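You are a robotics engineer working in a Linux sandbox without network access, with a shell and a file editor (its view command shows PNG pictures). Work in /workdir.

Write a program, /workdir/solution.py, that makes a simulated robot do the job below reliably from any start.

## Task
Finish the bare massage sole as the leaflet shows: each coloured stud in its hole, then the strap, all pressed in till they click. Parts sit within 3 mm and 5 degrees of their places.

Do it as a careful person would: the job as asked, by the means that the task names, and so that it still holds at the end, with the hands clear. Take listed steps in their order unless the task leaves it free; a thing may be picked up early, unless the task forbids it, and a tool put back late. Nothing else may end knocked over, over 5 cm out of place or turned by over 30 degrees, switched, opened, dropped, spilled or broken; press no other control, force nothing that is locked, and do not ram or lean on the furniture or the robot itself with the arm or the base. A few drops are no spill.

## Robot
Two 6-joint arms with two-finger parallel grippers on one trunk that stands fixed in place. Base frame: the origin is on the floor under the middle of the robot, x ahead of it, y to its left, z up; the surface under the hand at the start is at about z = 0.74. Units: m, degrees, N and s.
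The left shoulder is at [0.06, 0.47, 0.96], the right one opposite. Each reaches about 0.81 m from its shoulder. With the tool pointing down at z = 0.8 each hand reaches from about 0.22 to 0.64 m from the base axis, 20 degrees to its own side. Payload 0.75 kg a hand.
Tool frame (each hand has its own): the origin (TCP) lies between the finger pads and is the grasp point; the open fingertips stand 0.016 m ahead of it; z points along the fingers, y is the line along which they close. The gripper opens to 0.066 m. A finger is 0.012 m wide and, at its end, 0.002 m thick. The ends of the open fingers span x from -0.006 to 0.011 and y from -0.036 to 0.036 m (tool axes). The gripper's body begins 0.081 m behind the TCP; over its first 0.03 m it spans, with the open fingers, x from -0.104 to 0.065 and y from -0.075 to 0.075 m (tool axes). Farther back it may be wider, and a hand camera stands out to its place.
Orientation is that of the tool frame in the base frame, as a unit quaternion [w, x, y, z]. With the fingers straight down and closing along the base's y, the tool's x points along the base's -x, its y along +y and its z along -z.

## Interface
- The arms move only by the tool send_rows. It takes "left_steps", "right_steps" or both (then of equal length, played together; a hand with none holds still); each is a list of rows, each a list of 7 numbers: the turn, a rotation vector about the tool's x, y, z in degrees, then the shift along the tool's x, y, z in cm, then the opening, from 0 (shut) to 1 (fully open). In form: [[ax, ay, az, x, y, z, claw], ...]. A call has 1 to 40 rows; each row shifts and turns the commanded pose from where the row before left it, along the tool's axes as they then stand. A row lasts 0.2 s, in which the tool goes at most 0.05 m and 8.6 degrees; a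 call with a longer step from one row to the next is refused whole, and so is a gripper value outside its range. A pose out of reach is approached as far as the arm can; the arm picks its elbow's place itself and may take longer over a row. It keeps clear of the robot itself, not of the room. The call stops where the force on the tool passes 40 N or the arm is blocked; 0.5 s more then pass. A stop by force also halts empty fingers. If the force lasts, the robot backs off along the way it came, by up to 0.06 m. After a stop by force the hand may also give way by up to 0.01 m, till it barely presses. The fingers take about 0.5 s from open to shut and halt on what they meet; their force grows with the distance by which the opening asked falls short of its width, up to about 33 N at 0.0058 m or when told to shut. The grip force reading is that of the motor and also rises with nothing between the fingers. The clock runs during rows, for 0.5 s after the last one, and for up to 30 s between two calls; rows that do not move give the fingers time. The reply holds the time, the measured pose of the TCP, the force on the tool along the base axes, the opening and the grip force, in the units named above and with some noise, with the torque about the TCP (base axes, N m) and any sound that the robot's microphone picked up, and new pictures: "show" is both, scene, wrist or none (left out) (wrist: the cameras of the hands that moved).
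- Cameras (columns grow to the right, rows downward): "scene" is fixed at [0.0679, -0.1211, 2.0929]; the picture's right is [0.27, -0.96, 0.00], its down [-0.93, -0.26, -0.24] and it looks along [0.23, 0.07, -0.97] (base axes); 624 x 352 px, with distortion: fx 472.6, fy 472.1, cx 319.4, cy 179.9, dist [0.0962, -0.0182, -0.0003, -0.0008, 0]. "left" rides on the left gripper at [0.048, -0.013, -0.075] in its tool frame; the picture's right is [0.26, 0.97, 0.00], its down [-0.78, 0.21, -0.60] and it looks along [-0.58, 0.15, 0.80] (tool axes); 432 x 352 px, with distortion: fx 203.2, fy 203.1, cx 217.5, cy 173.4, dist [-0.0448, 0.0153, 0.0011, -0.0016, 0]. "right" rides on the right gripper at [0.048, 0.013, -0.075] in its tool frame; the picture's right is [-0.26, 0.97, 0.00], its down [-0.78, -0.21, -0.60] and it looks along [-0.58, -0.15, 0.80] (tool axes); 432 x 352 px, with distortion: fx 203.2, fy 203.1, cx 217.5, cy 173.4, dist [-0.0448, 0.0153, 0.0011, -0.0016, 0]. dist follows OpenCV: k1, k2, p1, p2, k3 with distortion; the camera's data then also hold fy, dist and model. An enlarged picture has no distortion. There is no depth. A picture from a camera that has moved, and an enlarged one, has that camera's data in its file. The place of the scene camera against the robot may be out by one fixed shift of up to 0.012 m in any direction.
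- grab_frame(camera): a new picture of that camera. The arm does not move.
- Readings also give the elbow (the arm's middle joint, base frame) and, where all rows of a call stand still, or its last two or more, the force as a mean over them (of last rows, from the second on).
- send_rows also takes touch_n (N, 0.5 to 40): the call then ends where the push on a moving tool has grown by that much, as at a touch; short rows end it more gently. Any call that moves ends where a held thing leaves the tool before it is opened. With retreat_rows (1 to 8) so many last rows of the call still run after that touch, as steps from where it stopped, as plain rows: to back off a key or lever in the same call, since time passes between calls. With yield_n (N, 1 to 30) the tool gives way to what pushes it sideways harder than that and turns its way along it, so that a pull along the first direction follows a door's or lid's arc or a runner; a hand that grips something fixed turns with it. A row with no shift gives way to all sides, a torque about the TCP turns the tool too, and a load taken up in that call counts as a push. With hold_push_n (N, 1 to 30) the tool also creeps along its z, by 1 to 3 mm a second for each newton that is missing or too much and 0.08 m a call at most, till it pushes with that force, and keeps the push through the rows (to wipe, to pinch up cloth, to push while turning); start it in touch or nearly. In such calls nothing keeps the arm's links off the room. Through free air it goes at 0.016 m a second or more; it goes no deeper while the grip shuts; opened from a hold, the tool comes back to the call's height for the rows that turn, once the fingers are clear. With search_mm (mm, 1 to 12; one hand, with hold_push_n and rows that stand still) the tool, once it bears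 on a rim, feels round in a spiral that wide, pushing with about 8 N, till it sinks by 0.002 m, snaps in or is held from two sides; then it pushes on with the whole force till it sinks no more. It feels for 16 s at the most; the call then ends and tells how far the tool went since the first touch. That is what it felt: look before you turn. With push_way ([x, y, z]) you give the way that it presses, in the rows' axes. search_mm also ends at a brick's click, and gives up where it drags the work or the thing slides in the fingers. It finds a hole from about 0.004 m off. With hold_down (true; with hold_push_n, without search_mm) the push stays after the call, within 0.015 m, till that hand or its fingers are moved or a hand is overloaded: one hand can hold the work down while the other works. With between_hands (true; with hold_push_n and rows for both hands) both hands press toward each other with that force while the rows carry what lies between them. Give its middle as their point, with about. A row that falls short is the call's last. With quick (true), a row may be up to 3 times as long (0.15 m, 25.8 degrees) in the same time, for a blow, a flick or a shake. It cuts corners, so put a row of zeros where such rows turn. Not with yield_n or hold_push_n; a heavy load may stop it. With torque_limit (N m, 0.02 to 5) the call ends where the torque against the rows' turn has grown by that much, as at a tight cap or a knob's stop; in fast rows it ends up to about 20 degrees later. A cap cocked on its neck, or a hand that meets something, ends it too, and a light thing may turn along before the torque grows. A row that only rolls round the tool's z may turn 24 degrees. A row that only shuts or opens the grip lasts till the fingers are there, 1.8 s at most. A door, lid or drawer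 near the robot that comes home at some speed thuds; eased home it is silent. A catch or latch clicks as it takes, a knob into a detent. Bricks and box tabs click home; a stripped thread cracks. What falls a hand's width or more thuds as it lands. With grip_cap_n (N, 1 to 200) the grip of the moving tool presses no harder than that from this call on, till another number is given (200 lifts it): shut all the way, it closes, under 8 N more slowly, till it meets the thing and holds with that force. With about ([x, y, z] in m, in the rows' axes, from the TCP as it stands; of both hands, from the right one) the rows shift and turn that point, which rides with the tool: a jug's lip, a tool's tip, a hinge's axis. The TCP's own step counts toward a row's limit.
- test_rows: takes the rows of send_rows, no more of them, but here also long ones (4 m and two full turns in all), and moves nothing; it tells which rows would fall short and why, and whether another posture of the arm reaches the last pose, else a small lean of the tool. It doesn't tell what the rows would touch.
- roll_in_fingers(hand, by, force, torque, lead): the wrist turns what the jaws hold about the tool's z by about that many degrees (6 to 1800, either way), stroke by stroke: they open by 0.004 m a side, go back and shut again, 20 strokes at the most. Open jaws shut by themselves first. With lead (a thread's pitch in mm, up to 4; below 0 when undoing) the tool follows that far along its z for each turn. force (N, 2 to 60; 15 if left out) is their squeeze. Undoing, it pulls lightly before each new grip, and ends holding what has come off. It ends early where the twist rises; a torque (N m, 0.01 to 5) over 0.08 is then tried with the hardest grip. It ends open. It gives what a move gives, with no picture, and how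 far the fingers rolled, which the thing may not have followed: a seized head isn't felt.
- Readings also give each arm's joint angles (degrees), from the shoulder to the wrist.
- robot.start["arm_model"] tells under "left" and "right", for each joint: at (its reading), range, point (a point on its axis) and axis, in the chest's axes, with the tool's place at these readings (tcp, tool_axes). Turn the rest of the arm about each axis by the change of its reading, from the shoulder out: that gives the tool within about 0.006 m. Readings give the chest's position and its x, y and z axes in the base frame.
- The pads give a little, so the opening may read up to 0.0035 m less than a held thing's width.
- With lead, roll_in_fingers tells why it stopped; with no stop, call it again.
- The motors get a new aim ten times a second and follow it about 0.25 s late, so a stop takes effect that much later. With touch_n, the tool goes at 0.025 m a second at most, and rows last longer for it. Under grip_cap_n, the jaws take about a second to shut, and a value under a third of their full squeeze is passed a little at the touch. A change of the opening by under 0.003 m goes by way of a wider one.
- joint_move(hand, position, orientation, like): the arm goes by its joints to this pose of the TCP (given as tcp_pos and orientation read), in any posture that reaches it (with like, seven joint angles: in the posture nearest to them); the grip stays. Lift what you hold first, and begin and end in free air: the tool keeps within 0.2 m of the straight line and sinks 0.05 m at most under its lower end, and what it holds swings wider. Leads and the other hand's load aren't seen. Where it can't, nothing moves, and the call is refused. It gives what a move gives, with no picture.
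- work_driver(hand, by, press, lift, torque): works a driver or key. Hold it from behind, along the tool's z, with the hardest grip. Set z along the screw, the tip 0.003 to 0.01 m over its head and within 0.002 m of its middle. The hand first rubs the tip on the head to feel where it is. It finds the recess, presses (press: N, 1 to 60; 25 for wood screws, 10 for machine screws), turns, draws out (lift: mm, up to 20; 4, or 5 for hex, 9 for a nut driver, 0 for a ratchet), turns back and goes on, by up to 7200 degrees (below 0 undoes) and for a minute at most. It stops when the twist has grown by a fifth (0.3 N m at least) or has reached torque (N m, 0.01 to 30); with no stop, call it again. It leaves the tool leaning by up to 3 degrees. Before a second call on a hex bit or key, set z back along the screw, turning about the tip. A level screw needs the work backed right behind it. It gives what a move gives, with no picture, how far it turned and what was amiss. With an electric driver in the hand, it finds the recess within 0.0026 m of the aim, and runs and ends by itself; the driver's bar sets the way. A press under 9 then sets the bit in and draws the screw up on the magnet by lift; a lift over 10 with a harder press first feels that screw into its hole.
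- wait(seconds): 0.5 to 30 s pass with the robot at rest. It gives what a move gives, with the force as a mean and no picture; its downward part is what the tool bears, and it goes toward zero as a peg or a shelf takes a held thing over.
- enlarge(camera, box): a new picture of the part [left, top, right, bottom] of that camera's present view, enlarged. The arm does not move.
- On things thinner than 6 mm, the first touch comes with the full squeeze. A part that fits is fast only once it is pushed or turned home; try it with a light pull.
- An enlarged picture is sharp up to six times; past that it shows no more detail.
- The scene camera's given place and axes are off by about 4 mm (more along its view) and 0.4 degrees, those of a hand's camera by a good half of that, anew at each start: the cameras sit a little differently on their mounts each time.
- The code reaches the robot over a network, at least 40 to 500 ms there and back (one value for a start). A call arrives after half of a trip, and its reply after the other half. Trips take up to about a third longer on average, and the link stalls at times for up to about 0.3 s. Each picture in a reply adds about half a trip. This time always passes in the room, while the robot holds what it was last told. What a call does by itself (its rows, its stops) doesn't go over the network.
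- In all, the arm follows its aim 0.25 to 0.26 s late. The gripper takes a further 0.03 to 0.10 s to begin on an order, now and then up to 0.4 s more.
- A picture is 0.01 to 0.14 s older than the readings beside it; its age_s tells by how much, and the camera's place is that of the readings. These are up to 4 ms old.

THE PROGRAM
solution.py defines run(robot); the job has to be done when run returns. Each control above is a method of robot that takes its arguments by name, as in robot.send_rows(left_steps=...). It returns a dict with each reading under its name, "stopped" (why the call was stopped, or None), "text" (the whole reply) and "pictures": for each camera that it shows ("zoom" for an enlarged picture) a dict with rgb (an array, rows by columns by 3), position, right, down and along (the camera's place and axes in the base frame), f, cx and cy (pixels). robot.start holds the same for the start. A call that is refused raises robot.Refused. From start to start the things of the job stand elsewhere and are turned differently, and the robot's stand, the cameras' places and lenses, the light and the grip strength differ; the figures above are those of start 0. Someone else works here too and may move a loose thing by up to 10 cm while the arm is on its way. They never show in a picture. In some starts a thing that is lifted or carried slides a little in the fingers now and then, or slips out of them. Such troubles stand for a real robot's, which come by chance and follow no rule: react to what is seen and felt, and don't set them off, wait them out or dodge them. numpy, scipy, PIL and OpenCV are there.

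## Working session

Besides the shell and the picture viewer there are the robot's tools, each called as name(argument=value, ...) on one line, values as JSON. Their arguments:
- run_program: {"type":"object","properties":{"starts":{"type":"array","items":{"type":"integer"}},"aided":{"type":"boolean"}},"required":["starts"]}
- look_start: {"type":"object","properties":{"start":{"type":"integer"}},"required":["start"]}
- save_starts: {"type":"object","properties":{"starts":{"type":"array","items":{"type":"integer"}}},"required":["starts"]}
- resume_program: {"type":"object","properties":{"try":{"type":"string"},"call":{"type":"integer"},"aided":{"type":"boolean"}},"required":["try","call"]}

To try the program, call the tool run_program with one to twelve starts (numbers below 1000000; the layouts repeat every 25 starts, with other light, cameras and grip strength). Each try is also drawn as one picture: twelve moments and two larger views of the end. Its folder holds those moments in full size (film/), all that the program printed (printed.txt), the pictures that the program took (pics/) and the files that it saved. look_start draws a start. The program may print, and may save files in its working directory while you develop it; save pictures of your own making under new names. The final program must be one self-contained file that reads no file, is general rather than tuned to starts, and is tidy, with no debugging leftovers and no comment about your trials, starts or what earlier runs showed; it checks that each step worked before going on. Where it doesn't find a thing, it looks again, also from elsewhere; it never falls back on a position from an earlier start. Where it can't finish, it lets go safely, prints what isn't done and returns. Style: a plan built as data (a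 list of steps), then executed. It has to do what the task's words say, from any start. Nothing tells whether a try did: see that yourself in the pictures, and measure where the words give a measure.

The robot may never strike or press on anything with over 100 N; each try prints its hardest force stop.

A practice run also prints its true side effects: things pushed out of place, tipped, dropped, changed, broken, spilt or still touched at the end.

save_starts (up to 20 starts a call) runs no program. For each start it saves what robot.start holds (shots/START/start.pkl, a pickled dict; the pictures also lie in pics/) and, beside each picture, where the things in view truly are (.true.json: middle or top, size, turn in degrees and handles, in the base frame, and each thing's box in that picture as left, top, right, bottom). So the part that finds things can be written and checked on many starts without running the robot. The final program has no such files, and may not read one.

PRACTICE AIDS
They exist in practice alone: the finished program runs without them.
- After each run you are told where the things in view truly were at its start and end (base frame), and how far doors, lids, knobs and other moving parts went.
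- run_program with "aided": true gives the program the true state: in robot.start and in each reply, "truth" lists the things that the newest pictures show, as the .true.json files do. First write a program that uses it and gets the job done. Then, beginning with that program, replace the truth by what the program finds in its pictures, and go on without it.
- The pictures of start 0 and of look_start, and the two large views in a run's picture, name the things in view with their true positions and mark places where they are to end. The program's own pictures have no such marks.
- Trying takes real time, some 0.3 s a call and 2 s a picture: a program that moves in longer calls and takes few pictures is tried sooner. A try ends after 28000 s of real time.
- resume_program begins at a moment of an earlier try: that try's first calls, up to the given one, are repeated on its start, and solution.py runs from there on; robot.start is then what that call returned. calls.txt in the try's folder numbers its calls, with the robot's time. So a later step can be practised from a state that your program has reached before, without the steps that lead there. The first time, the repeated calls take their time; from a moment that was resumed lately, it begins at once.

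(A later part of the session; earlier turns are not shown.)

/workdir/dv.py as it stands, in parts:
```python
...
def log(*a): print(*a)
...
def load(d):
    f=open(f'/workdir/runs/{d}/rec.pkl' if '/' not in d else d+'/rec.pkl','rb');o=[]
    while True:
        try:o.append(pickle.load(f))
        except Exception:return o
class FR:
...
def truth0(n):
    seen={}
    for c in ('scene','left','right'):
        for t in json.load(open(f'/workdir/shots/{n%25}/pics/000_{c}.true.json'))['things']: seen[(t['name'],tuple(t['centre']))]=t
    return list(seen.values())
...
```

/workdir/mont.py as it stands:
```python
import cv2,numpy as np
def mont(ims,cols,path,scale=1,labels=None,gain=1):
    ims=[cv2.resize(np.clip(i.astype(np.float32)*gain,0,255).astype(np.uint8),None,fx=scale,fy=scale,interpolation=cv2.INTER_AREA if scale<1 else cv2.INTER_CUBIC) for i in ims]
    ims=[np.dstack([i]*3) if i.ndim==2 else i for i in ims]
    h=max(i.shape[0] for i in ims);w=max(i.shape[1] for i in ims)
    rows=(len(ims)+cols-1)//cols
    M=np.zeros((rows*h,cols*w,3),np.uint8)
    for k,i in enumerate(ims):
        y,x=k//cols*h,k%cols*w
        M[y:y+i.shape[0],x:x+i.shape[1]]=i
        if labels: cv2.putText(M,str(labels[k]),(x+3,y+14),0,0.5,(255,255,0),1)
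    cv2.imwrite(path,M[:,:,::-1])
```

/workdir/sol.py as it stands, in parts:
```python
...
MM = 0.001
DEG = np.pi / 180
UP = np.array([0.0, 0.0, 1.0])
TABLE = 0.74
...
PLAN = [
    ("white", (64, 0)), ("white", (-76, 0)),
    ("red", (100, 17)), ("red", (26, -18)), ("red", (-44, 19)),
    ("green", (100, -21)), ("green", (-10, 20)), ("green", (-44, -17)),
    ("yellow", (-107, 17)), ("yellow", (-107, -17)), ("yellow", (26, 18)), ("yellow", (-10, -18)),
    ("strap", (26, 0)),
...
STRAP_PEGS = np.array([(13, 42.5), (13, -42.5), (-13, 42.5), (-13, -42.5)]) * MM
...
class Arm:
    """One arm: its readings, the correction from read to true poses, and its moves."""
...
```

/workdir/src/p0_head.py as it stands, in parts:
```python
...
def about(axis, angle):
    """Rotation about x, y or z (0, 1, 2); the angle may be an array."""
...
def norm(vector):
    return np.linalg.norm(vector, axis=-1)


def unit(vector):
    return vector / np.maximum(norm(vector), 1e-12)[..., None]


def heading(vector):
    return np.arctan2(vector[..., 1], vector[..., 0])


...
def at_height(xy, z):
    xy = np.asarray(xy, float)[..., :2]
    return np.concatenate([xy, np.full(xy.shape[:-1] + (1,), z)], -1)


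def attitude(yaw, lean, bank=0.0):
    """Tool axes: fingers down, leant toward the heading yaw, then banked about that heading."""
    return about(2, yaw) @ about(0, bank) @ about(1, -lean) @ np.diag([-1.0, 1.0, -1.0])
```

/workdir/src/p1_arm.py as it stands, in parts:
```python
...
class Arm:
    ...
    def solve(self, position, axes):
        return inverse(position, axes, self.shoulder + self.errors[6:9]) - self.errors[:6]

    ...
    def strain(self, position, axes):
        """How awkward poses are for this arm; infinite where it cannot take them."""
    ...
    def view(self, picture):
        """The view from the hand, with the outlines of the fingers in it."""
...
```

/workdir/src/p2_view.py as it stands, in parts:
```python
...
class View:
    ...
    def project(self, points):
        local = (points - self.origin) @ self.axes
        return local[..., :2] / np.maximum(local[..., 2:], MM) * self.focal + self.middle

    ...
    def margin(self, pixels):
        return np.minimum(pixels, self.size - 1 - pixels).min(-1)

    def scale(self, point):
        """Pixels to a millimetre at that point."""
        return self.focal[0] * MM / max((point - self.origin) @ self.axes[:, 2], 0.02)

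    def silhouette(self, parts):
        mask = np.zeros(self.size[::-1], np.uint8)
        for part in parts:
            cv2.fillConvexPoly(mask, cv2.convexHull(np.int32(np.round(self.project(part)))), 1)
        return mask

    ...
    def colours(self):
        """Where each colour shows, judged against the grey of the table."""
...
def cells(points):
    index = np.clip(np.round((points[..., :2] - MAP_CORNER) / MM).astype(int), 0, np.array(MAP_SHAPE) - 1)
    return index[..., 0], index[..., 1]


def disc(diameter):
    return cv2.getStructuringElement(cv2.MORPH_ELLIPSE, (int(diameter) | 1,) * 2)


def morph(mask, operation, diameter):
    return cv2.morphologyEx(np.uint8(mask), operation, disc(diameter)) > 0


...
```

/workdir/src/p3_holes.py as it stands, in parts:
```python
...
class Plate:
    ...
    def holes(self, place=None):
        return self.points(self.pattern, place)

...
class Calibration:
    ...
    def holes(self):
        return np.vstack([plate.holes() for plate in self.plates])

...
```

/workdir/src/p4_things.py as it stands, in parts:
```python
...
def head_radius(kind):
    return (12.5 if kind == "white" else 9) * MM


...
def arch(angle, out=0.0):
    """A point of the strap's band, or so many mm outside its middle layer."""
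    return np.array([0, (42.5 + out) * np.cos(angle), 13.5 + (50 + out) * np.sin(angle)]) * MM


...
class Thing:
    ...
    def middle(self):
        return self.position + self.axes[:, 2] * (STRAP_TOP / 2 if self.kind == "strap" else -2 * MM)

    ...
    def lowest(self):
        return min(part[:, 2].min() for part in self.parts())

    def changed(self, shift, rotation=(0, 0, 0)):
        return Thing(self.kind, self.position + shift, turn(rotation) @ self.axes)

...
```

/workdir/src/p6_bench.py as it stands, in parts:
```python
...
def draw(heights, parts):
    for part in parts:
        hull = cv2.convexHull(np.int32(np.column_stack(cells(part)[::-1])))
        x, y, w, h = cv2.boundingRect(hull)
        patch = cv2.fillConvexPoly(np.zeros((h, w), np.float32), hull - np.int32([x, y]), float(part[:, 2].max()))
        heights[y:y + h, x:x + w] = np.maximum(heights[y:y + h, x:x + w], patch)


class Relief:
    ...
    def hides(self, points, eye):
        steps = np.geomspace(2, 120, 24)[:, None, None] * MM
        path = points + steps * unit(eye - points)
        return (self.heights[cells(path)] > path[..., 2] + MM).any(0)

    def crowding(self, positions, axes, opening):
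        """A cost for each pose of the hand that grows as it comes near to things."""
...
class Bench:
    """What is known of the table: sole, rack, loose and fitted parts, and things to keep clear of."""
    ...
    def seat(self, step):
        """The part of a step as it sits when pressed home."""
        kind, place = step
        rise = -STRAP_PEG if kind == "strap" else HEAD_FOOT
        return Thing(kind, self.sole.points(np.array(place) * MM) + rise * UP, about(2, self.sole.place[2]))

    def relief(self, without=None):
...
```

View /workdir/v/a.png

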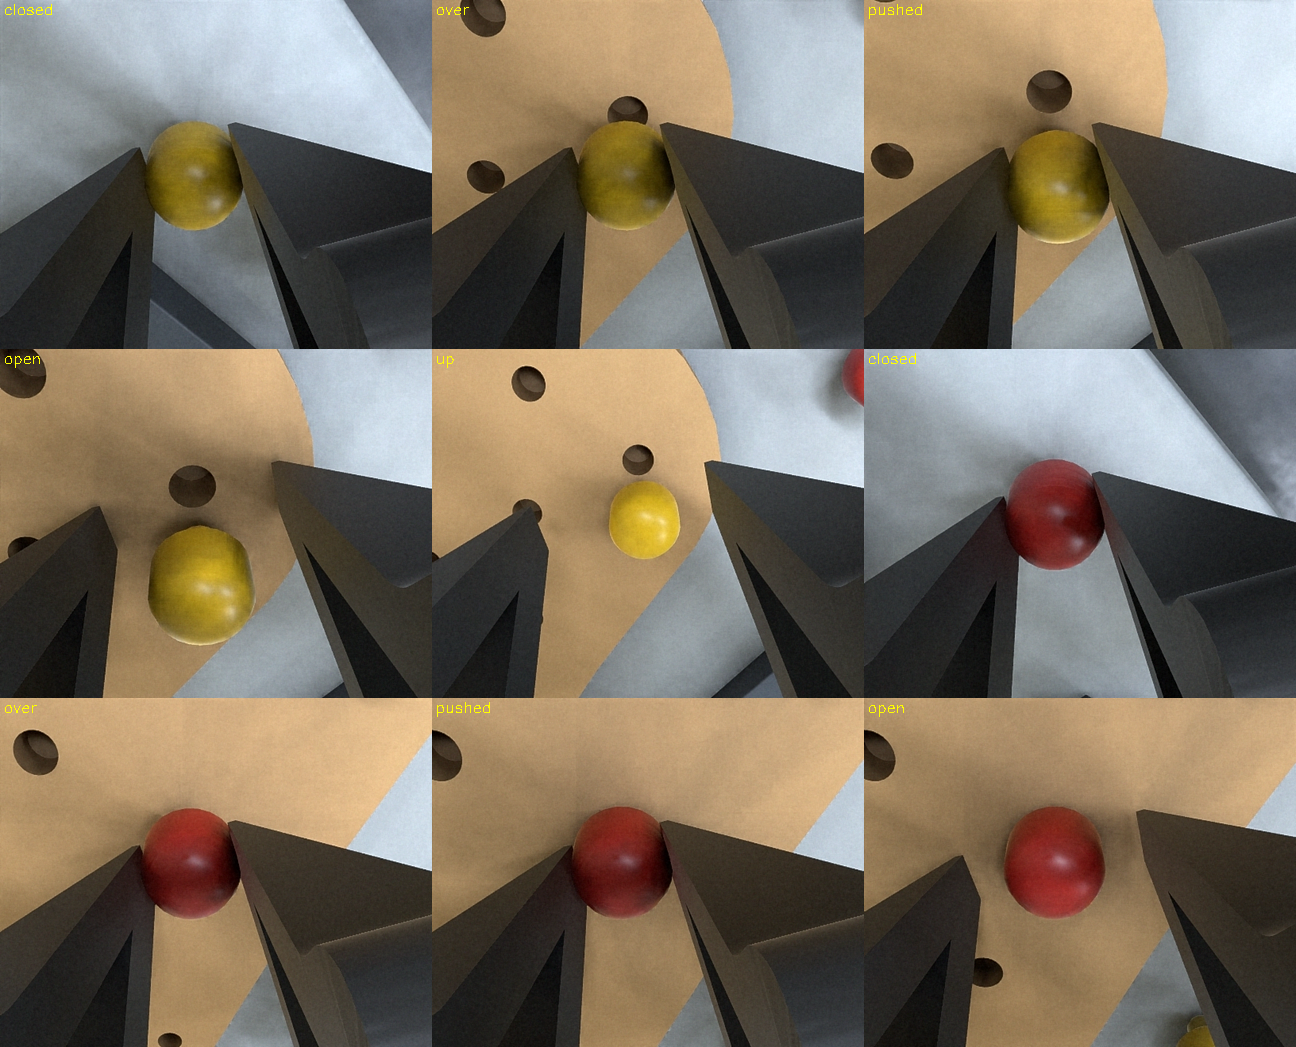

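```bash
cd /workdir && cat > src/p5_fit.py <<'EOF'
# ---------------------------------------------------------------- fitting a part to pictures

DIRECTIONS = 16


class Evidence:
    """How much each spot of a view looks like the part's outline, for each way that the outline may face."""

    def __init__(self, view, thing, relief=None):
        self.view, self.relief, self.scale = view, relief, view.scale(thing.middle())
        self.fingers = morph(view.silhouette(view.fingers), cv2.MORPH_DILATE, 1.6 * self.scale)
        blur = max(1.0, 0.2 * self.scale)
        image = cv2.GaussianBlur(np.log(view.rgb / np.float32(view.camera.table_colour) + 0.25), (0, 0), blur)
        down, right = (slope * np.float32(2 * blur) for slope in np.gradient(image, axis=(0, 1)))
        own, likely = (cv2.GaussianBlur(np.float32(view.colours[name]), (0, 0), 2 * blur)
                       for name in (thing.kind, "pale" if thing.kind == "white" else thing.kind))
        maps = []
        for angle in np.arange(DIRECTIONS) * 2 * np.pi / DIRECTIONS:
            c, s = float(np.cos(angle)), float(np.sin(angle))
            step = np.maximum(norm(right * c + down * s) - 1.3 * norm(down * c - right * s) - 0.01, 0)
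            offset = np.int32(np.round(np.array([s, c]) * 4 * blur))
            inside, outside = np.roll(likely, offset, (0, 1)), np.roll(own, -offset, (0, 1))
            maps.append(step / (step + 0.06) * (0.25 + 0.75 * inside) * (1 - 0.6 * outside))
        self.maps = np.array(maps)

    @functools.cached_property
    def widened(self):
        return np.array([(cv2.dilate(m, disc(1.2 * self.scale)) + cv2.dilate(m, disc(2.6 * self.scale))) / 2
                         for m in self.maps])

    def read(self, maps, pixels, normals):
        way = np.int32(np.round(heading(normals) * DIRECTIONS / (2 * np.pi))) % DIRECTIONS
        x, y = np.moveaxis(np.clip(np.int32(np.round(pixels)), 0, self.view.size - 1), -1, 0)
        return maps[way, y, x] * (self.view.margin(pixels) > 3)

    def outline(self, thing):
        """Points of the thing along the unhidden part of its outline, with their pixels and outward normals."""
        parts, points, normals = thing.parts(), [], []
        for part in parts:
            order = cv2.convexHull(np.float32(self.view.project(part)), returnPoints=False)[:, 0]
            corners = part[np.r_[order, order[0]]]
            sides = np.diff(self.view.project(corners), axis=0)
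            run = np.r_[0, np.cumsum(norm(sides))]
            stops = np.arange(0.5, min(run[-1] / self.scale, 300)) * self.scale
            points.append(np.column_stack([np.interp(stops, run, values) for values in corners.T]))
            normals.append(unit(sides[np.searchsorted(run, stops) - 1, ::-1] * (1, -1)))
        points, normals = np.vstack(points), np.vstack(normals)
        pixels = self.view.project(points)
        free = np.broadcast_to(~self.fingers & (self.view.silhouette(parts) == 0), self.maps.shape)
        keep = self.read(free, pixels + 2.5 * normals, normals)
        if self.relief:
            keep &= ~self.relief.hides(points, self.view.origin)
        return points[keep], pixels[keep], normals[keep]

    def gaps(self, thing, reach):
        """For each outline point: the way to the best edge nearby, how the pose changes it, and the edge's weight."""
        points, pixels, normals = self.outline(thing)
        offsets = np.linspace(-1, 1, 31)[:, None]
        profiles = self.read(self.maps, pixels + offsets[..., None] * reach * self.scale * normals, normals)
        profiles = profiles * (1 - 0.35 * offsets ** 2)
        peak = abs(offsets - offsets[profiles.argmax(0), 0]) * reach < 0.4
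        shares = np.maximum(profiles - 0.85 * profiles.max(0), 0) * peak + 1e-9
        gaps = (shares * offsets).sum(0) / shares.sum(0) * reach * self.scale
        local = (points - self.view.origin) @ self.view.axes
        outward = np.column_stack([normals, -(normals * local[:, :2]).sum(1) / local[:, 2]]) @ self.view.axes.T
        return (gaps * local[:, 2] / self.view.focal[0],
                np.hstack([outward, np.cross(points - thing.position, outward)]), profiles.max(0))


def refine(thing, evidence, doubt, frame=np.eye(3), reaches=(2, 1.5, 1, 0.7, 0.5)):
    """Move the thing onto the edges in the views; doubt limits its shift and its turn along the frame's axes."""
    basis, change, moved = np.kron(np.eye(2), frame) * doubt, np.zeros(6), thing
    for reach in reaches:
        gaps, slope, strength = (np.concatenate(x) for x in zip(*(e.gaps(moved, reach) for e in evidence)))
        slope, step = slope @ basis, np.zeros(6)
        for tolerance in np.array([1, 0.5, 0.3]) * reach * MM:
            weighted = slope.T * strength ** 2 / (1 + ((gaps - slope @ step) / tolerance) ** 2) / (0.25 * MM) ** 2
            step = np.linalg.solve(weighted @ slope + np.eye(6), weighted @ gaps - change)
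        change = change + step
        moved = thing.changed(*np.split(basis @ change, 2))
    return moved


def support(thing, evidence):
    """The strength of the edge at each point of the thing's outline in the views."""
    return np.concatenate([e.gaps(thing, 0.4)[2] for e in evidence])


def likeness(thing, evidence):
    strengths = support(thing, evidence)
    return strengths.sum() / (len(strengths) + 5)


def best_fit(guesses, shifts, evidence, doubt, frame=np.eye(3)):
    """Try each guess at each shift, refine the best few, and give the one that explains most edges."""
    ranked = []
    for guess in guesses:
        scores = np.zeros(len(shifts))
        for e in evidence:
            points, _, normals = e.outline(guess)
            stride = 1 + len(points) // 90
            pixels = e.view.project(points[::stride] + shifts[:, None])
            scores += (e.read(e.widened, pixels, normals[::stride]) - 0.3).sum(1) * stride
        ranked.append((scores.max(), guess.changed(shifts[scores.argmax()])))
    ranked.sort(key=lambda entry: -entry[0])
    fits = [refine(guess, evidence, doubt, frame) for _, guess in ranked[:8]]
    return max(fits, key=lambda fit: (support(fit, evidence) - 0.25).sum())


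def grid(reach, step=1.0):
    """Level shifts up to so many mm."""
    ticks = np.arange(-(reach // step), reach // step + 1) * step
    shifts = np.array(list(itertools.product(ticks, ticks, [0])))
    return shifts[norm(shifts) <= reach] * MM


def doubt_of(shift, rotation):
    return np.r_[np.broadcast_to(shift, 3) * MM, np.broadcast_to(rotation, 3) * DEG]


EOF
cat > src/p7_plan.py <<'EOF'
# ---------------------------------------------------------------- choosing grips and routes

FINGERTIP = np.array([3.1, 0, 15.7]) * MM  # the middle of the fingers' ends
TIP_HALF_WIDTH = 5.3 * MM
REGRIP_COST, HOPELESS = 5.0, 90.0


class Grips:
    """Ways to hold a part: poses of the hand in the part's frame, the widths held and what each way costs."""

    def __init__(self, entries):
        self.positions, self.axes, self.widths, self.costs = map(np.array, zip(*entries))


def stud_grips(kind):
    for lean in np.arange(-180, 180, 5) * DEG:
        axes = attitude(0.0, lean)
        if abs(lean) < 57 * DEG:
            # The fingers' ends stay above the head's underside, so that the stud can be pushed home.
            aside = 1.8 * MM * np.clip(lean / (30 * DEG), -1, 1)
            depth = HEAD_FOOT - 1.2 * MM - (TIP_HALF_WIDTH - abs(aside)) * abs(np.sin(lean))
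            position = -depth * UP - axes @ (FINGERTIP + (aside, 0, 0))
        else:
            position = -axes @ (FINGERTIP - 4.5 * MM * UP)
        yield position, axes, 2 * head_radius(kind), min(((lean / DEG - 20) / 25) ** 2, 1.5)


def strap_grips():
    for angle, lean in itertools.product(np.arange(30, 151, 20) * DEG, np.arange(-60, 61, 7.5) * DEG):
        axes = attitude(np.pi / 2, lean)
        yield (arch(angle) - axes @ (FINGERTIP - 9 * MM * UP), axes, STRAP_WIDTH,
               4 * abs(np.cos(angle)) + lean ** 2)


@functools.cache
def grips_for(kind):
    return Grips(strap_grips() if kind == "strap" else stud_grips(kind))


def opening_for(width):
    return width + (14 if width > 0.03 else 9) * MM


class Handling:
    """For a part in one pose: the best pose of the hand for each arm and grip, and what it costs."""

    def __init__(self, thing, grips, arms, relief):
        self.thing = thing
        count = 2 if thing.kind == "strap" else 36
        frames = thing.axes @ about(2, np.arange(count) * 2 * np.pi / count)
        axes = frames @ grips.axes[:, None]
        positions = thing.position + np.einsum("sij,gj->gsi", frames, grips.positions)
        costs = np.array([arm.strain(positions, axes) for arm in arms])
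        costs += grips.costs[:, None] + 6 * axes[..., 2, 1] ** 2 + np.where(axes[..., 2, 2] < -0.45, 0, np.inf)
        for width in np.unique(grips.widths):
            chosen = np.isfinite(costs).any(0) & (grips.widths == width)[:, None]
            costs[:, chosen] += relief.crowding(positions[chosen], axes[chosen], opening_for(width))
        best = np.arange(len(positions)), costs.argmin(2)
        self.costs, self.positions, self.axes = costs.min(2), positions[best], axes[best]


def resting(kind, point, tilt, yaw):
    """The part lying on the surface at that point."""
    thing = Thing(kind, point, about(2, yaw) @ about(1, tilt))
    return thing.changed((point[2] - thing.lowest()) * UP)


def stopovers(kind, rack, relief):
    """Poses on the free parts of the rack in which a part can be left to be gripped anew."""
    if kind == "strap":
        things = [resting(kind, point, 0.0, yaw) for yaw in np.arange(0, 180, 15) * DEG
                  for point in rack.points(np.array(list(itertools.product((-35, 0, 35), (-12, 12)))) * MM)]
        things = [strap for strap in things if cKDTree(rack.holes()).query(
            strap.position + at_height(STRAP_PEGS, 0) @ strap.axes.T)[0].min() > 9 * MM]
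    else:
        tilt = (47 if kind == "white" else 90) * DEG
        things = [Thing(kind, hole + HEAD_FOOT * UP) for hole in rack.holes()]
        things += [resting(kind, point, tilt, yaw) for yaw in np.arange(0, 360, 30) * DEG
                   for point in rack.points(np.array([(-46, 23), (-46, -23), (0, -23)]) * MM)]
    return [thing for thing in things if relief.grown[6][cells(np.vstack(thing.parts()))].max() < rack.top + MM]


class Route:
    """The cheapest way to bring a part to its seat, by way of the rack if one grip will not do."""

    def __init__(self, thing, seat, arms, bench):
        self.relief, grips = bench.relief(without=thing), grips_for(thing.kind)
        start, end = (Handling(pose, grips, arms, self.relief) for pose in (thing, seat))
        stations = [end]
        if (start.costs + end.costs).min() > start.costs.min() + end.costs.min() + REGRIP_COST - 1:
            stations += [Handling(pose, grips, arms, self.relief)
                         for pose in stopovers(thing.kind, bench.rack, self.relief)
                         if pose.tilt() < 0.1 or thing.tilt() > 0.1]
        costs = np.array([station.costs for station in stations])
        remaining = np.r_[0, np.full(len(stations) - 1, np.inf)]
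        for _ in range(4):
            onward = (costs + remaining[:, None, None]).min(0)
            remaining[1:] = (costs[1:] + onward).min((1, 2), initial=np.inf) + REGRIP_COST
        best = np.unravel_index((start.costs + onward).argmin(), onward.shape)
        self.cost, self.arm, self.width = (start.costs + onward)[best], arms[best[0]], grips.widths[best[1]]
        self.position, self.axes = start.positions[best], start.axes[best]
        self.goal = stations[(costs[:, best[0], best[1]] + remaining).argmin()].thing


EOF
cat > b7.py <<'EOF'
from dv import *
def bench_of(n):
    TR=truth0(n);B=Bench()
    s=[t for t in TR if 'sole' in t['name']][0];B.sole.place=np.r_[s['centre'][:2],(s['yaw']+90)*DEG]
    sup=min((t['centre'] for t in TR if 'shelf support' in t['name']));B.rack.place=np.r_[np.array(sup[:2])+(.063,-.193),0]
    for t in TR:
        if 'stud' in t['name']:
            k=t['name'].split()[0]
            if t['tilt']: th=resting(k,at_height(t['centre'],TABLE),t['tilt']*DEG,t['yaw']*DEG)
            else: th=Thing(k,np.array(t['centre'])+2.5*MM*UP)
            B.loose.append(th)
        if 'strap' in t['name']: B.loose.append(Thing('strap',at_height(t['centre'],TABLE),about(2,(t['yaw']+90)*DEG)))
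    r=B.rack.place
    draw(B.clutter,[np.array([(r[0]+.175+a,r[1]+b,TABLE+.076) for a in (-.005,.005) for b in (.125,.355)])])
    draw(B.clutter,[np.array([(r[0]+.081+a,r[1]-.314+b,TABLE+.081) for a in (-.022,.022) for b in (-.045,.045)])])
    return B
if __name__=='__main__':
  for n in range(25):
    rb=FR.__new__(FR);rb.start=pickle.load(open(f'/workdir/shots/{n}/start.pkl','rb'));arms=[Arm(rb,s) for s in ('left','right')]
    B=bench_of(n);o=[];t=time.time()
    for step in PLAN:
        th=[x for x in B.loose if x.kind==step[0]][0];seat=B.seat(step);s=step[0][0]+(f'T{th.tilt()/DEG:.0f}' if th.tilt()>.1 else '')
        for k in range(5):
            R=Route(th,seat,arms,B);B.loose.remove(th)
            if k==0: s+=f'[{R.cost:.0f}]'
            s+=R.arm.side[0].upper()+f'{np.arccos(-R.axes[2,2])/DEG:.0f}'
            if R.goal is seat: break
            th=R.goal;B.loose.append(th)
        B.fitted.append(step);o.append(s)
    print(n,' '.join(o),round(time.time()-t))
EOF
python3 b7.py
```

```text
0 w[5]L45 wT112[29]L38L22 r[5]L20R25 r[4]R40 r[0]R15 g[3]R40 g[2]R35 g[0]R15 y[0]L15 y[1]L25 y[2]L35 y[3]L40 s[6]L45 8
1 wT166[141]L61R32 w[2]L35 r[0]R20 r[8]L35R20 rT160[23]L29R51 g[0]R15 gT90[6]R40 g[0]R20 y[1]L30 y[0]R15 y[1]R30 y[4]R40 s[9]R45 8
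2 w[2]L35 w[0]R20 r[4]L40 r[17]L30 r[0]L15 g[6]L10R30 g[16]L20 g[0]L20 y[0]L20 y[0]R20 y[0]L25 y[1]L25 s[2]L38 3
3 w[0]L25 w[0]R25 rT161[16]L32L50 r[0]R20 r[0]R20 g[1]L15 g[3]L40 g[0]R15 y[0]R20 y[5]L15R25 yT90[5]R41 y[2]L35 s[2]L38 4
4 w[0]R20 w[0]R15 r[0]R20 r[1]R10 r[0]R15 g[0]R20 g[0]R10 g[0]R15 y[0]R15 y[3]R35 y[0]R25 y[0]R15 s[2]R38 2
5 w[0]R20 w[0]R15 r[0]R20 r[0]R15 r[2]L35 g[1]R15 g[1]R30 g[1]R10 y[1]R25 y[14]L30R15 y[5]L25R20 y[3]R35 s[inf]L60 4
6 w[0]R15 w[2]L35 rT90[9]L35R20 rT160[13]L37R46 r[1]R25 g[0]R20 g[2]R35 gT161[14]L36R55 y[1]L25 y[0]R15 y[0]R15 y[21]L25R20 s[6]L23R8 9Traceback (most recent call last):
  File "/workdir/b7.py", line 20, in <module>
    B=bench_of(n);o=[];t=time.time()
  File "/workdir/b7.py", line 5, in bench_of
    sup=min((t['centre'] for t in TR if 'shelf support' in t['name']));B.rack.place=np.r_[np.array(sup[:2])+(.063,-.193),0]
ValueError: min() iterable argument is empty
```

```bash
cd /workdir && python3 - <<'EOF'
s=open('b7.py').read()
s=s.replace("    sup=min((t['centre'] for t in TR if 'shelf support' in t['name']));B.rack.place=np.r_[np.array(sup[:2])+(.063,-.193),0]",
"    sup=[t['centre'] for t in TR if 'shelf support' in t['name']];B.rack.place=np.r_[np.array(min(sup)[:2])+(.063,-.193),0] if len(sup)==2 else np.r_[B.sole.place[:2]+(-.055,.166),0]")
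open('b7.py','w').write(s)
EOF
python3 b7.py | tail -18
```

```text
7 w[0]R15 w[20]L35 r[2]R35 r[0]R15 r[1]R30 g[0]R15 g[5]L20R20 g[5]L20R20 y[0]R15 y[1]R25 y[0]R20 yT160[18]L36R50 s[25]R60R15 7
8 wT166[108]L57R23 w[3]R40 r[0]R20 r[0]R20 r[1]R25 g[3]R35 g[0]R15 g[5]L20R20 y[0]R15 y[5]L25R15 y[0]R25 y[1]R25 s[17]R60R0 6
9 w[0]R20 w[1]R10 r[0]R15 r[1]R15 r[2]R35 g[0]R20 g[0]R15 g[0]R15 yT160[25]R26L50R15 y[0]R10 y[0]R15 y[6]R45 s[2]R38 7
10 w[0]R25 w[0]R15 r[0]R25 r[0]R15 r[0]R20 g[2]R35 g[1]R25 g[5]L40 y[1]L25 y[0]R15 y[5]L20R20 y[2]R35 s[6]L23R8 4
11 w[1]L30 wT166[110]L57L27 r[1]L30 r[1]L25 rT153[35]R37L50 g[4]L40 g[0]L20 g[1]L15 y[0]R20 y[1]L15 y[0]L20 y[0]R20 s[2]L30 6
12 w[0]R20 w[1]R25 r[5]L20R20 r[0]R20 r[0]R15 g[1]R15 g[0]R20 g[11]L45R15 y[2]R30 yT160[14]R39R40 y[0]R15 y[5]L20R15 s[1]R30 5
13 w[5]L20R20 wT47[3]R21 r[1]R30 r[3]R40 rT160[12]L45L50 g[1]R30 g[0]R15 g[2]R30 y[1]L25 y[0]R20 y[0]R20 y[0]R20 s[7]L38R8 6
14 w[0]R15 w[6]R45 rT161[14]L44R50 rT160[17]L40R50 r[0]R15 g[0]R25 g[1]R30 g[3]L35 y[0]L20 y[2]L30 y[3]L40 y[5]L20R20 s[8]L38R15 6
15 w[3]L40 w[1]L15 r[1]R30 r[2]L35 r[0]R20 g[6]L20R25 g[7]L45 g[0]L25 y[0]L20 y[1]R30 y[0]R20 y[0]R25 s[3]L45 3
16 w[0]R15 w[0]R20 r[5]L25R20 r[0]R20 r[0]R15 g[2]R35 g[0]R15 g[1]R30 y[0]R15 y[1]R25 y[1]R10 y[2]R35 s[6]R45 3
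17 w[5]L20R20 wT47[4]R43 r[1]R30 r[0]R20 r[0]R20 g[17]R25 g[0]R20 g[6]L30R20 y[3]R40 y[0]R20 y[0]R15 y[1]R30 s[inf]L60 3
18 w[1]R35 w[1]L35 r[7]L20R35 r[0]R15 r[3]L40 g[6]L15R35 g[5]L40 gT90[5]R45 y[1]L25 y[2]L35 y[5]L20R20 yT160[13]L37R50 s[10]L52R30 6
19 w[3]L40 w[2]L20 r[4]L40 r[2]R35 r[0]L20 g[5]L20R20 g[0]L25 gT160[14]L38L50 y[0]L20 y[15]R20 y[5]L40 y[14]R20 s[3]L38 5
20 wT166[173]L61L7 w[0]L20 r[1]R35 r[2]L35 r[0]L20 g[1]R30 g[1]L20 g[0]R15 y[0]L20 y[1]L25 y[0]R20 y[2]L25 s[3]L38 5
21 w[1]R30 w[0]R15 r[0]R20 r[9]L40R20 r[4]R40 g[0]R15 g[5]L20R20 gT160[33]R45R50 y[8]L35R15 y[1]R25 y[0]R15 y[0]R20 s[5]R45 6
22 w[0]R20 w[6]L35R15 r[5]R40 rT160[15]R34R45 r[1]R25 g[0]R20 g[0]R20 g[2]R30 y[0]R15 yT160[13]L40R40 yT140[32]R37R50 y[0]R15 s[inf]L60 8
23 w[0]R20 wT47[4]R11 r[0]R25 r[0]R20 r[6]R45 g[5]L20R20 g[3]R35 g[2]R30 y[4]R40 y[0]R15 y[0]R15 y[1]R10 s[inf]L60 2
24 w[0]R15 w[0]R15 r[0]R15 r[1]R25 r[2]L35 g[2]R35 g[4]L40 g[1]R30 y[0]R15 y[0]R15 y[0]R20 y[0]R20 s[11]L52R8 2
```

```bash
cd /workdir && python3 - <<'EOF'
s=open('src/p7_plan.py').read()
s=s.replace('''    """Ways to hold a part: poses of the hand in the part's frame, the widths held and what each way costs."""

    def __init__(self, entries):
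        self.positions, self.axes, self.widths, self.costs = map(np.array, zip(*entries))
''','''    """Ways to hold a part: the hand's pose in the part's frame, the width held, and how ill it suits pushing."""

    def __init__(self, entries):
        self.positions, self.axes, self.widths, self.pushing = map(np.array, zip(*entries))
''')
s=s.replace("2 * head_radius(kind), min(((lean / DEG - 20) / 25) ** 2, 1.5)","2 * head_radius(kind), ((lean / DEG - 20) / 25) ** 2 + (lean / DEG / 33) ** 6")
s=s.replace('''        yield (arch(angle) - axes @ (FINGERTIP - 9 * MM * UP), axes, STRAP_WIDTH,
               4 * abs(np.cos(angle)) + lean ** 2)
''','''        yield (arch(angle) - axes @ (FINGERTIP - 9 * MM * UP), axes, STRAP_WIDTH,
               20 * abs(np.cos(angle)) + (lean / DEG / 25) ** 4)
    for angle, dip, way, side in itertools.product(np.array([15, 28, 40]) * DEG, np.array([34, 41, 48]) * DEG,
                                                   (-1, 1), (-1, 1)):
        # One finger inside and one outside a leg of the band, coming in over its edge.
        down = unit(arch(angle - DEG) - arch(angle + DEG))
        along, closing = np.sin(dip) * down + (way * np.cos(dip), 0, 0), side * np.cross(down, (1, 0, 0))
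        axes = np.column_stack([np.cross(closing, along), closing, along])
        yield arch(angle) + 5 * MM * down - (way * 13 * MM, 0, 0) - axes @ FINGERTIP, axes, 3 * MM, 40.0
''')
s=s.replace("    return width + (14 if width > 0.03 else 9) * MM","    return width + (9 if 0.01 < width < 0.03 else 14) * MM")
s=s.replace("costs += grips.costs[:, None] + 6 * axes[..., 2, 1] ** 2 + np.where","costs += np.minimum(grips.pushing, 1)[:, None] / 2 + 6 * axes[..., 2, 1] ** 2\n        costs += np.where")
s=s.replace("        stations = [end]\n","        end.costs += grips.pushing\n        stations = [end]\n")
s=s.replace('''        tilt = (47 if kind == "white" else 90) * DEG
''','')
s=s.replace('''        things += [resting(kind, point, tilt, yaw) for yaw in np.arange(0, 360, 30) * DEG
''','''        things += [resting(kind, point, tilt * DEG, yaw) for yaw in np.arange(0, 360, 30) * DEG
                   for tilt in ((47, 90) if kind == "white" else (90,))
''')
open('src/p7_plan.py','w').write(s)
EOF
python3 b7.py
```

```text
0 w[5]L15R15 wT112[28]L38L27 r[5]L15R20 r[5]L5R15 r[0]R15 g[5]L10R20 g[4]R35 g[0]R15 y[0]L15 y[1]L20 y[4]L35 y[5]L35 s[8]L23R15 11
1 wT166[15]L44L20R32 w[4]L35 r[0]R15 r[8]L40R20 rT160[24]L29R45R15 g[0]R15 gT90[11]R40R15 g[0]R15 y[1]L25 y[0]R15 y[2]R25 y[5]L15R15 s[9]R44R8 18
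2 w[4]L30 w[1]L15 r[6]L5R25 r[3]L30 r[0]L15 g[6]L5R20 g[0]L20 g[1]L20 y[0]L15 y[0]R15 y[1]L25 y[2]L20 s[6]L30 5
3 w[1]L25 w[1]R25 rT161[18]L37L50 r[0]R15 r[1]R20 g[1]L15 g[5]L15R15 g[0]R15 y[2]R20 y[5]L10R20 yT90[8]R41R20 y[4]L30 s[6]L30 9
4 w[0]R15 w[0]R15 r[0]R15 r[1]R10 r[0]R15 g[0]R20 g[0]R10 g[0]R15 y[0]R15 y[5]R35 y[1]R25 y[0]R15 s[6]R30 4
5 w[0]R20 w[0]R15 r[0]R20 r[0]R15 r[4]L35 g[1]R15 g[2]R30 g[1]R10 y[1]R20 y[12]L30R15 y[5]L20R15 y[5]R35 s[13]L47R15 7
6 w[0]R15 w[4]L30 rT90[7]L35R20 rT160[14]L25L46R20 r[1]R25 g[0]R15 g[3]R30 gT161[14]R38L46R15 y[2]L25 y[0]R15 y[0]R15 y[22]L25R15 s[6]L23R8 14
7 w[0]R15 w[22]L25R15 r[4]R35 r[0]R15 r[2]R25 g[0]R15 g[5]L15R15 g[5]L15R15 y[0]R15 y[1]R25 y[0]R20 yT160[19]L35L46R20 s[8]L44R8 9
8 wT166[14]L31R15R32 w[6]R35 r[0]R20 r[0]R15 r[1]R25 g[5]R35 g[0]R10 g[5]L20R15 y[0]R15 y[5]L25R15 y[0]R20 y[1]R25 s[11]R60R0 13
9 w[0]R20 w[1]R10 r[0]R15 r[1]R15 r[3]R30 g[0]R20 g[0]R15 g[0]R15 yT160[22]R26L45R10 y[0]R10 y[0]R15 y[8]L40R15 s[5]R30 9
10 w[0]R20 w[0]R15 r[0]R20 r[0]R15 r[0]R15 g[3]R30 g[1]R25 g[5]L20R15 y[1]L25 y[0]R15 y[5]L15R15 y[4]R30 s[6]L23R8 5
11 w[2]L25 wT166[13]L38L50 r[3]L30 r[1]L25 rT153[36]R37L50 g[6]L35 g[0]L15 g[1]L15 y[0]R15 y[1]L15 y[0]L20 y[0]R15 s[4]L30 16
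12 w[0]R20 w[1]R20 r[5]L15R15 r[0]R15 r[0]R15 g[1]R15 g[0]R20 g[10]L45R15 y[3]R30 yT160[15]R39L45R15 y[0]R15 y[5]L20R15 s[4]R30 8
13 w[5]L15R15 wT47[4]R21 r[2]R30 r[6]R35 rT160[13]L45L50 g[1]R25 g[0]R15 g[3]R30 y[1]L25 y[0]R20 y[0]R20 y[0]R15 s[7]L30R8 8
14 w[0]R15 w[10]R45R20 rT161[15]L44R50 rT160[18]L40R50 r[0]R15 g[0]R20 g[2]R30 g[5]L35 y[0]L20 y[2]L25 y[5]L15R15 y[5]L20R15 s[8]L30R15 15
15 w[5]L35 w[1]L15 r[1]R25 r[4]L30 r[0]R15 g[6]L15R20 g[11]L45L20 g[0]L20 y[0]L20 y[1]L15 y[0]R20 y[1]R25 s[8]L38 6
16 w[0]R15 w[0]R20 r[5]L25R15 r[0]R15 r[0]R15 g[4]R35 g[0]R15 g[3]R30 y[0]R15 y[1]R25 y[1]R10 y[4]R35 s[8]R45R8 3
17 w[5]L20R20 wT47[4]R39 r[2]R30 r[0]R20 r[0]R15 g[17]R25 g[0]R15 g[7]L25R15 y[5]R35 y[0]R20 y[0]R15 y[2]R30 s[11]L57R15 3
18 w[2]R30 w[4]L35 r[9]L20R35 r[0]R15 r[5]L35 g[8]L15R30 g[7]L35R20 gT90[8]R40R20 y[2]L25 y[4]L30 y[5]L15R20 yT160[14]R40L45R20 s[10]L45R23 11
19 w[5]L10R15 w[2]L20 r[5]L15R15 r[3]R30 r[0]L20 g[5]L15R15 g[1]L25 gT160[16]L38L50 y[0]L15 y[15]R20 y[9]L40 y[14]R20 s[6]L15R8 11
20 wT166[21]L21L40R25 w[0]L15 r[3]R35 r[4]L30 r[0]L20 g[1]R25 g[1]L20 g[0]R15 y[0]L15 y[1]L15 y[0]R20 y[2]L25 s[8]L38 10
21 w[2]R30 w[0]R15 r[0]R20 r[9]L45R15 r[5]L20R15 g[0]R15 g[5]L20R15 gT160[35]R45L46R15 y[8]L40R15 y[1]R20 y[0]R15 y[0]R15 s[8]R45R8 9
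22 w[0]R15 w[6]L35R15 r[8]L45R15 rT160[16]R30L45R15 r[1]R25 g[0]R20 g[0]R20 g[3]R30 y[0]R15 yT160[14]L40R45R10 yT140[33]R36R36R15 y[0]R15 s[8]R44R0 15
23 w[0]R20 wT47[7]R11R32 r[0]R20 r[0]R20 r[9]L45R15 g[5]L15R15 g[5]L20R15 g[3]R30 y[7]R40 y[0]R15 y[0]R15 y[1]R10 s[16]R57R0 9
24 w[0]R15 w[0]R15 r[0]R15 r[1]R25 r[3]L30 g[4]R35 g[5]L15R15 g[3]R30 y[0]R15 y[0]R15 y[0]R20 y[0]R15 s[10]L45R8 4
```

```bash
cd /workdir && cat runs/022_start24/log.txt | cut -c1-260 | tail -40; cat e9.py | head -40
```

```text
(90, 50) (array([ 80.,  70., 836.]), ": the arm would meet the robot's body; short by 0.004 m and 0.0 degrees; no")
(90, 60) (array([ 80.,  70., 950.]), ": the arm can't take that pose from this posture; short by 0.014 m and 6.0 ")
(90, 70) (array([ 80.,  70., 950.]), ": the arm can't take that pose from this posture; short by 0.026 m and 15.0")
(90, 80) (array([ 80.,  70., 950.]), ": the arm can't take that pose from this posture; short by 0.034 m and 24.0")
(135, 0) (array([ 80.,  70., 839.]), ": the arm would meet the robot's body; short by 0.006 m and 0.0 degrees; no")
(135, 45) (array([ 80.,  70., 836.]), ": the arm would meet the robot's body; short by 0.006 m and 0.0 degrees; no")
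(135, 50) (array([ 80.,  70., 836.]), ": the arm would meet the robot's body; short by 0.004 m and 0.0 degrees; no")
(135, 60) (array([ 80.,  70., 950.]), ": the arm can't take that pose from this posture; short by 0.015 m and 6.0 ")
(135, 70) (array([ 80.,  70., 950.]), ": the arm can't take that pose from this posture; short by 0.027 m and 15.0")
(135, 80) (array([ 80.,  70., 950.]), ": the arm can't take that pose from this posture; short by 0.035 m and 24.0")
(168, 0) (array([ 80.,  70., 839.]), ": the arm would meet the robot's body; short by 0.004 m and 0.0 degrees; no")
(168, 45) (array([ 80.,  70., 836.]), ": the arm would meet the robot's body; short by 0.004 m and 0.0 degrees; no")
(168, 50) (array([ 80.,  70., 842.]), ": the arm would meet the robot's body; short by 0.004 m and 0.0 degrees; no")
(168, 60) (array([ 80.,  70., 950.]), ": the arm can't take that pose from this posture; short by 0.015 m and 6.0 ")
(168, 70) (array([ 80.,  70., 950.]), ": the arm can't take that pose from this posture; short by 0.027 m and 15.0")
(168, 80) (array([ 80.,  70., 950.]), ": the arm can't take that pose from this posture; short by 0.035 m and 24.0")
0 (array([ 236., -100.,  740.]), ": the arm would meet the robot's body; short by 0.004 m and 0.0 degrees; no")
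0 (array([ 233., -100.,  750.]), ": the arm would meet the robot's body; short by 0.005 m and 0.0 degrees; no")
0 (array([ 224., -100.,  760.]), ": the arm would meet the robot's body; short by 0.007 m and 0.0 degrees; no")
0 (array([ 197., -100.,  770.]), ": the arm would meet the robot's body; short by 0.005 m and 0.0 degrees; no")
0 (array([ 197., -100.,  780.]), ": the arm would meet the robot's body; short by 0.005 m and 0.0 degrees; no")
0 (array([ 194., -100.,  790.]), ": the arm would meet the robot's body; short by 0.004 m and 0.0 degrees; no")
0 (array([ 185., -100.,  810.]), ": the arm would meet the robot's body; short by 0.005 m and 0.0 degrees; no")
0 (array([ 182., -100.,  835.]), ": the arm would meet the robot's body; short by 0.004 m and 0.0 degrees; no")
90 (array([ 242., -100.,  740.]), ": the arm would meet the robot's body; short by 0.006 m and 0.0 degrees; no")
90 (array([ 194., -100.,  750.]), ": the arm would meet the robot's body; short by 0.005 m and 0.0 degrees; no")
90 (array([ 194., -100.,  760.]), ": the arm would meet the robot's body; short by 0.005 m and 0.0 degrees; no")
90 (array([ 194., -100.,  770.]), ": the arm would meet the robot's body; short by 0.004 m and 0.0 degrees; no")
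90 (array([ 191., -100.,  780.]), ": the arm would meet the robot's body; short by 0.005 m and 0.0 degrees; no")
90 (array([ 188., -100.,  790.]), ": the arm would meet the robot's body; short by 0.005 m and 0.0 degrees; no")
90 (array([ 179., -100.,  810.]), ": the arm would meet the robot's body; short by 0.006 m and 0.0 degrees; no")
90 None
180 (array([ 194., -100.,  740.]), ": the arm would meet the robot's body; short by 0.005 m and 0.0 degrees; no")
180 (array([ 194., -100.,  750.]), ": the arm would meet the robot's body; short by 0.005 m and 0.0 degrees; no")
180 (array([ 194., -100.,  760.]), ": the arm would meet the robot's body; short by 0.005 m and 0.0 degrees; no")
180 (array([ 194., -100.,  770.]), ": the arm would meet the robot's body; short by 0.004 m and 0.0 degrees; no")
180 (array([ 191., -100.,  780.]), ": the arm would meet the robot's body; short by 0.003 m and 0.0 degrees; no")
180 (array([ 185., -100.,  790.]), ": the arm would meet the robot's body; short by 0.006 m and 0.0 degrees; no")
180 (array([ 179., -100.,  810.]), ": the arm would meet the robot's body; short by 0.004 m and 0.0 degrees; no")
180 None
import re
def run(robot):
    L,R=A(robot,'left'),A(robot,'right')
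    def test(P,tag):
        P=[R.read()]+P
        rows=[[*np.degrees(logR(a[1].T@b[1])),*(a[1].T@(np.array(b[0])-a[0])*100),0] for a,b in zip(P,P[1:])]
        t=robot.test_rows(right_steps=np.array(rows).tolist())['text'];m=re.search(r'\(row (\d+)(.*)',t)
        log(tag,(np.array(P[int(m[1])][0])*1000,m[2][:75]) if m else None)
    R.mv((.08,.05,1.02),toolR(90,30),claw=0)
    for lean in (0,45,50,55,60,70,80): test([((.08,.07,.92-.003*k),toolR(90,lean)) for k in range(39)],('cam',lean))
    for roll in (45,90,135,168):
        R.mv((.08,.05,1.02),toolR(90,30,roll))
        for lean in (0,45,50,60,70,80): test([((.08,.07,.95-.003*k),toolR(90,lean,roll)) for k in range(39)],(roll,lean))
    R.mv((.35,-.1,1.0),toolR(0,0))
    for yaw in (0,90,180):
        R.mv((.35,-.1,1.0),toolR(yaw,0))
        for z in (.74,.75,.76,.77,.78,.79,.81,.835): test([((.29-.003*k,-.1,z),toolR(yaw,0)) for k in range(39)],yaw)
```

```bash
cd /workdir && cat runs/019_start24/log.txt | cut -c1-330 | grep -v "^ *mv" | head -40; cat e7.py | head -40
```

```text
closed t=33.0 p=[287.5  -39.04 768.08] F=[2.8, 4.3, 9.2] w=0.0165 g=33.1 
       yellow stud at [284. -37. 752.] tool [-0.15  4.03 16.09] tilt 0 size [0.018, 0.018, 0.024]
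hole [ 335. -127.  764.]
over t=43.5 p=[ 340.16 -125.96  796.71] F=[2.2, 3.7, 5.9] w=0.0165 g=32.8 
       yellow stud at [ 337. -125.  780.] tool [ 1.42  3.1  16.69] tilt 0 size [0.018, 0.018, 0.024]
t=45.2 p=[ 339.67 -126.35  794.7 ] F=[2.2, 2.7, 5.1] w=0.0165 g=32.9 yellow stud at [ 336. -125.  778.] tool [ 1.43  3.75 16.68] tilt 0 size [0.018, 0.018, 0.024]
t=47.0 p=[ 339.38 -127.05  793.39] F=[2.6, 3.1, 5.5] w=0.0165 g=32.7 yellow stud at [ 336. -126.  776.] tool [ 1.5   3.34 17.37] tilt 0 size [0.018, 0.018, 0.024]
t=48.8 p=[ 339.5  -127.05  792.51] F=[2.8, 3.3, 9.3] w=0.0165 g=33.2 yellow stud at [ 336. -125.  776.] tool [ 0.82  4.04 16.5 ] tilt 1 size [0.018, 0.018, 0.024]
t=50.5 p=[ 340.   -126.74  792.24] F=[5.9, 8.9, 13.5] w=0.0165 g=33.0 yellow stud at [ 337. -125.  776.] tool [ 0.81  3.48 16.22] tilt 1 size [0.018, 0.018, 0.024]
t=52.3 p=[ 340.61 -126.34  792.28] F=[7.7, 8.1, 17.6] w=0.0165 g=33.4 yellow stud at [ 337. -125.  776.] tool [ 1.58  3.7  16.24] tilt 1 size [0.018, 0.018, 0.024]
t=54.1 p=[ 341.32 -126.63  792.31] F=[6.4, 7.3, 16.8] w=0.0165 g=32.6 yellow stud at [ 338. -125.  776.] tool [ 1.23  3.69 16.27] tilt 1 size [0.018, 0.018, 0.024]
t=56.0 p=[ 341.63 -126.53  792.33] F=[3.7, 4.9, 18.9] w=0.0165 g=33.1 yellow stud at [ 338. -124.  776.] tool [ 0.76  4.48 16.3 ] tilt 1 size [0.018, 0.018, 0.024]
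t=57.8 p=[ 342.64 -125.82  792.19] F=[5.7, 7.5, 19.7] w=0.0165 g=33.0 yellow stud at [ 339. -124.  776.] tool [ 1.42  4.05 16.13] tilt 1 size [0.018, 0.018, 0.024]
t=59.5 p=[ 343.24 -125.21  792.36] F=[8.2, 7.0, 21.6] w=0.0165 g=33.2 yellow stud at [ 340. -123.  776.] tool [ 1.    4.01 16.31] tilt 1 size [0.018, 0.018, 0.024]
t=61.3 p=[ 343.23 -124.59  792.21] F=[9.8, 8.8, 23.5] w=0.0165 g=33.1 yellow stud at [ 340. -122.  775.] tool [ 0.85  4.26 17.16] tilt 1 size [0.018, 0.018, 0.024]
t=63.1 p=[ 343.55 -124.09  792.16] F=[8.2, 7.9, 24.2] w=0.0165 g=33.0 yellow stud at [ 340. -122.  775.] tool [ 1.52  4.17 17.08] tilt 0 size [0.018, 0.018, 0.024]
t=64.8 p=[ 344.06 -123.49  791.89] F=[6.1, 6.5, 26.0] w=0.0165 g=33.3 yellow stud at [ 341. -121.  775.] tool [ 0.97  4.03 16.85] tilt 1 size [0.018, 0.018, 0.024]
t=66.5 p=[ 344.37 -122.88  791.65] F=[5.2, 6.7, 27.3] w=0.0165 g=33.1 yellow stud at [ 341. -120.  775.] tool [ 0.96  4.5  16.61] tilt 1 size [0.018, 0.018, 0.024]
t=68.3 p=[ 344.46 -122.57  791.37] F=[1.8, 0.7, 28.1] w=0.0165 g=32.6 yellow stud at [ 341. -120.  775.] tool [ 1.28  4.4  16.3 ] tilt 1 size [0.018, 0.018, 0.024]
t=70.1 p=[ 344.37 -122.28  791.18] F=[-0.5, -1.4, 29.9] w=0.0165 g=33.0 yellow stud at [ 341. -120.  775.] tool [ 1.45  4.11 16.1 ] tilt 1 size [0.018, 0.018, 0.024]
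t=71.9 p=[ 344.96 -121.67  790.5 ] F=[3.3, 4.8, 29.1] w=0.0165 g=33.1 yellow stud at [ 342. -119.  775.] tool [ 0.9   4.06 15.46] tilt 2 size [0.018, 0.018, 0.024]
t=73.6 p=[ 344.87 -120.96  789.66] F=[3.5, 2.6, 29.6] w=0.0168 g=33.6 yellow stud at [ 342. -119.  775.] tool [ 1.44  3.53 14.58] tilt 3 size [0.018, 0.018, 0.024]
t=75.3 p=[ 345.28 -120.95  789.07] F=[3.4, 1.8, 31.1] w=0.0165 g=33.1 yellow stud at [ 342. -118.  775.] tool [ 0.89  4.47 14.03] tilt 3 size [0.018, 0.018, 0.024]
pushed t=75.3 p=[ 345.28 -120.95  789.07] F=[3.4, 1.8, 31.1] w=0.0165 g=33.1 
       yellow stud at [ 342. -118.  775.] tool [ 0.89  4.47 14.03] tilt 3 size [0.018, 0.018, 0.024]
time_s: 75.3
left_tcp_pos: [0.4473, 0.6004, 1.0001]
left_orientation: [0.002, -0.174, 0.985, -0.006]
left_ft_force: [1.6, 0.8, -0.9]
left_moment: [-0.01, 0.01, -0.02]
left_width: 0.0661
left_grasp_force: 0.0
left_joint angles: [-18.9, 10.2, 0.0, 88.4, 0.7, 81.3, 1.0]
left_elbow: [0.1661, 0.5061, 1.245]
right_tcp_pos: [0.3468, -0.1284, 0.7888]
right_orientation: [0.017, -0.428, 0.904, 0.004]
right_ft_force: [3.4, 1.8, 31.1]
right_moment: [-0.19, 0.14, 0.05]
right_width: 0.0165
right_grasp_force: 33.1
def run(robot):
    L,R=A(robot,'left'),A(robot,'right');ims=[];R.cal=CAL24
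    log(robot.start['text']);log(list(robot.start))
    def snap(tag):
        z=R.zoom();ims.append((tag,z['pictures']['zoom'],R.r));log(tag,R.st(),'\n      ',held(R,z))
    for xy,claw in (((.333,-.121),.45),):
        s=np.array([*xy,.766+.015]);Q=toolR(R.az(s)-70,0)
        for d in (.04,.02,.01,.005,0): e=R.mv(s+(0,0,d),Q,claw=claw)
        snap('over')
        R.grip(0,3,grip_cap_n=10);snap('grip')
        for k in range(10):
            R.send([[0,0,0,0,0,-.4,0]]);log(R.st(),held(R),truth(R.r,'sole'))
            if R.r['stopped']:break
        log(R.r['text']);snap('pulled')
    pickle.dump(ims,open('ims.pkl','wb'))
```

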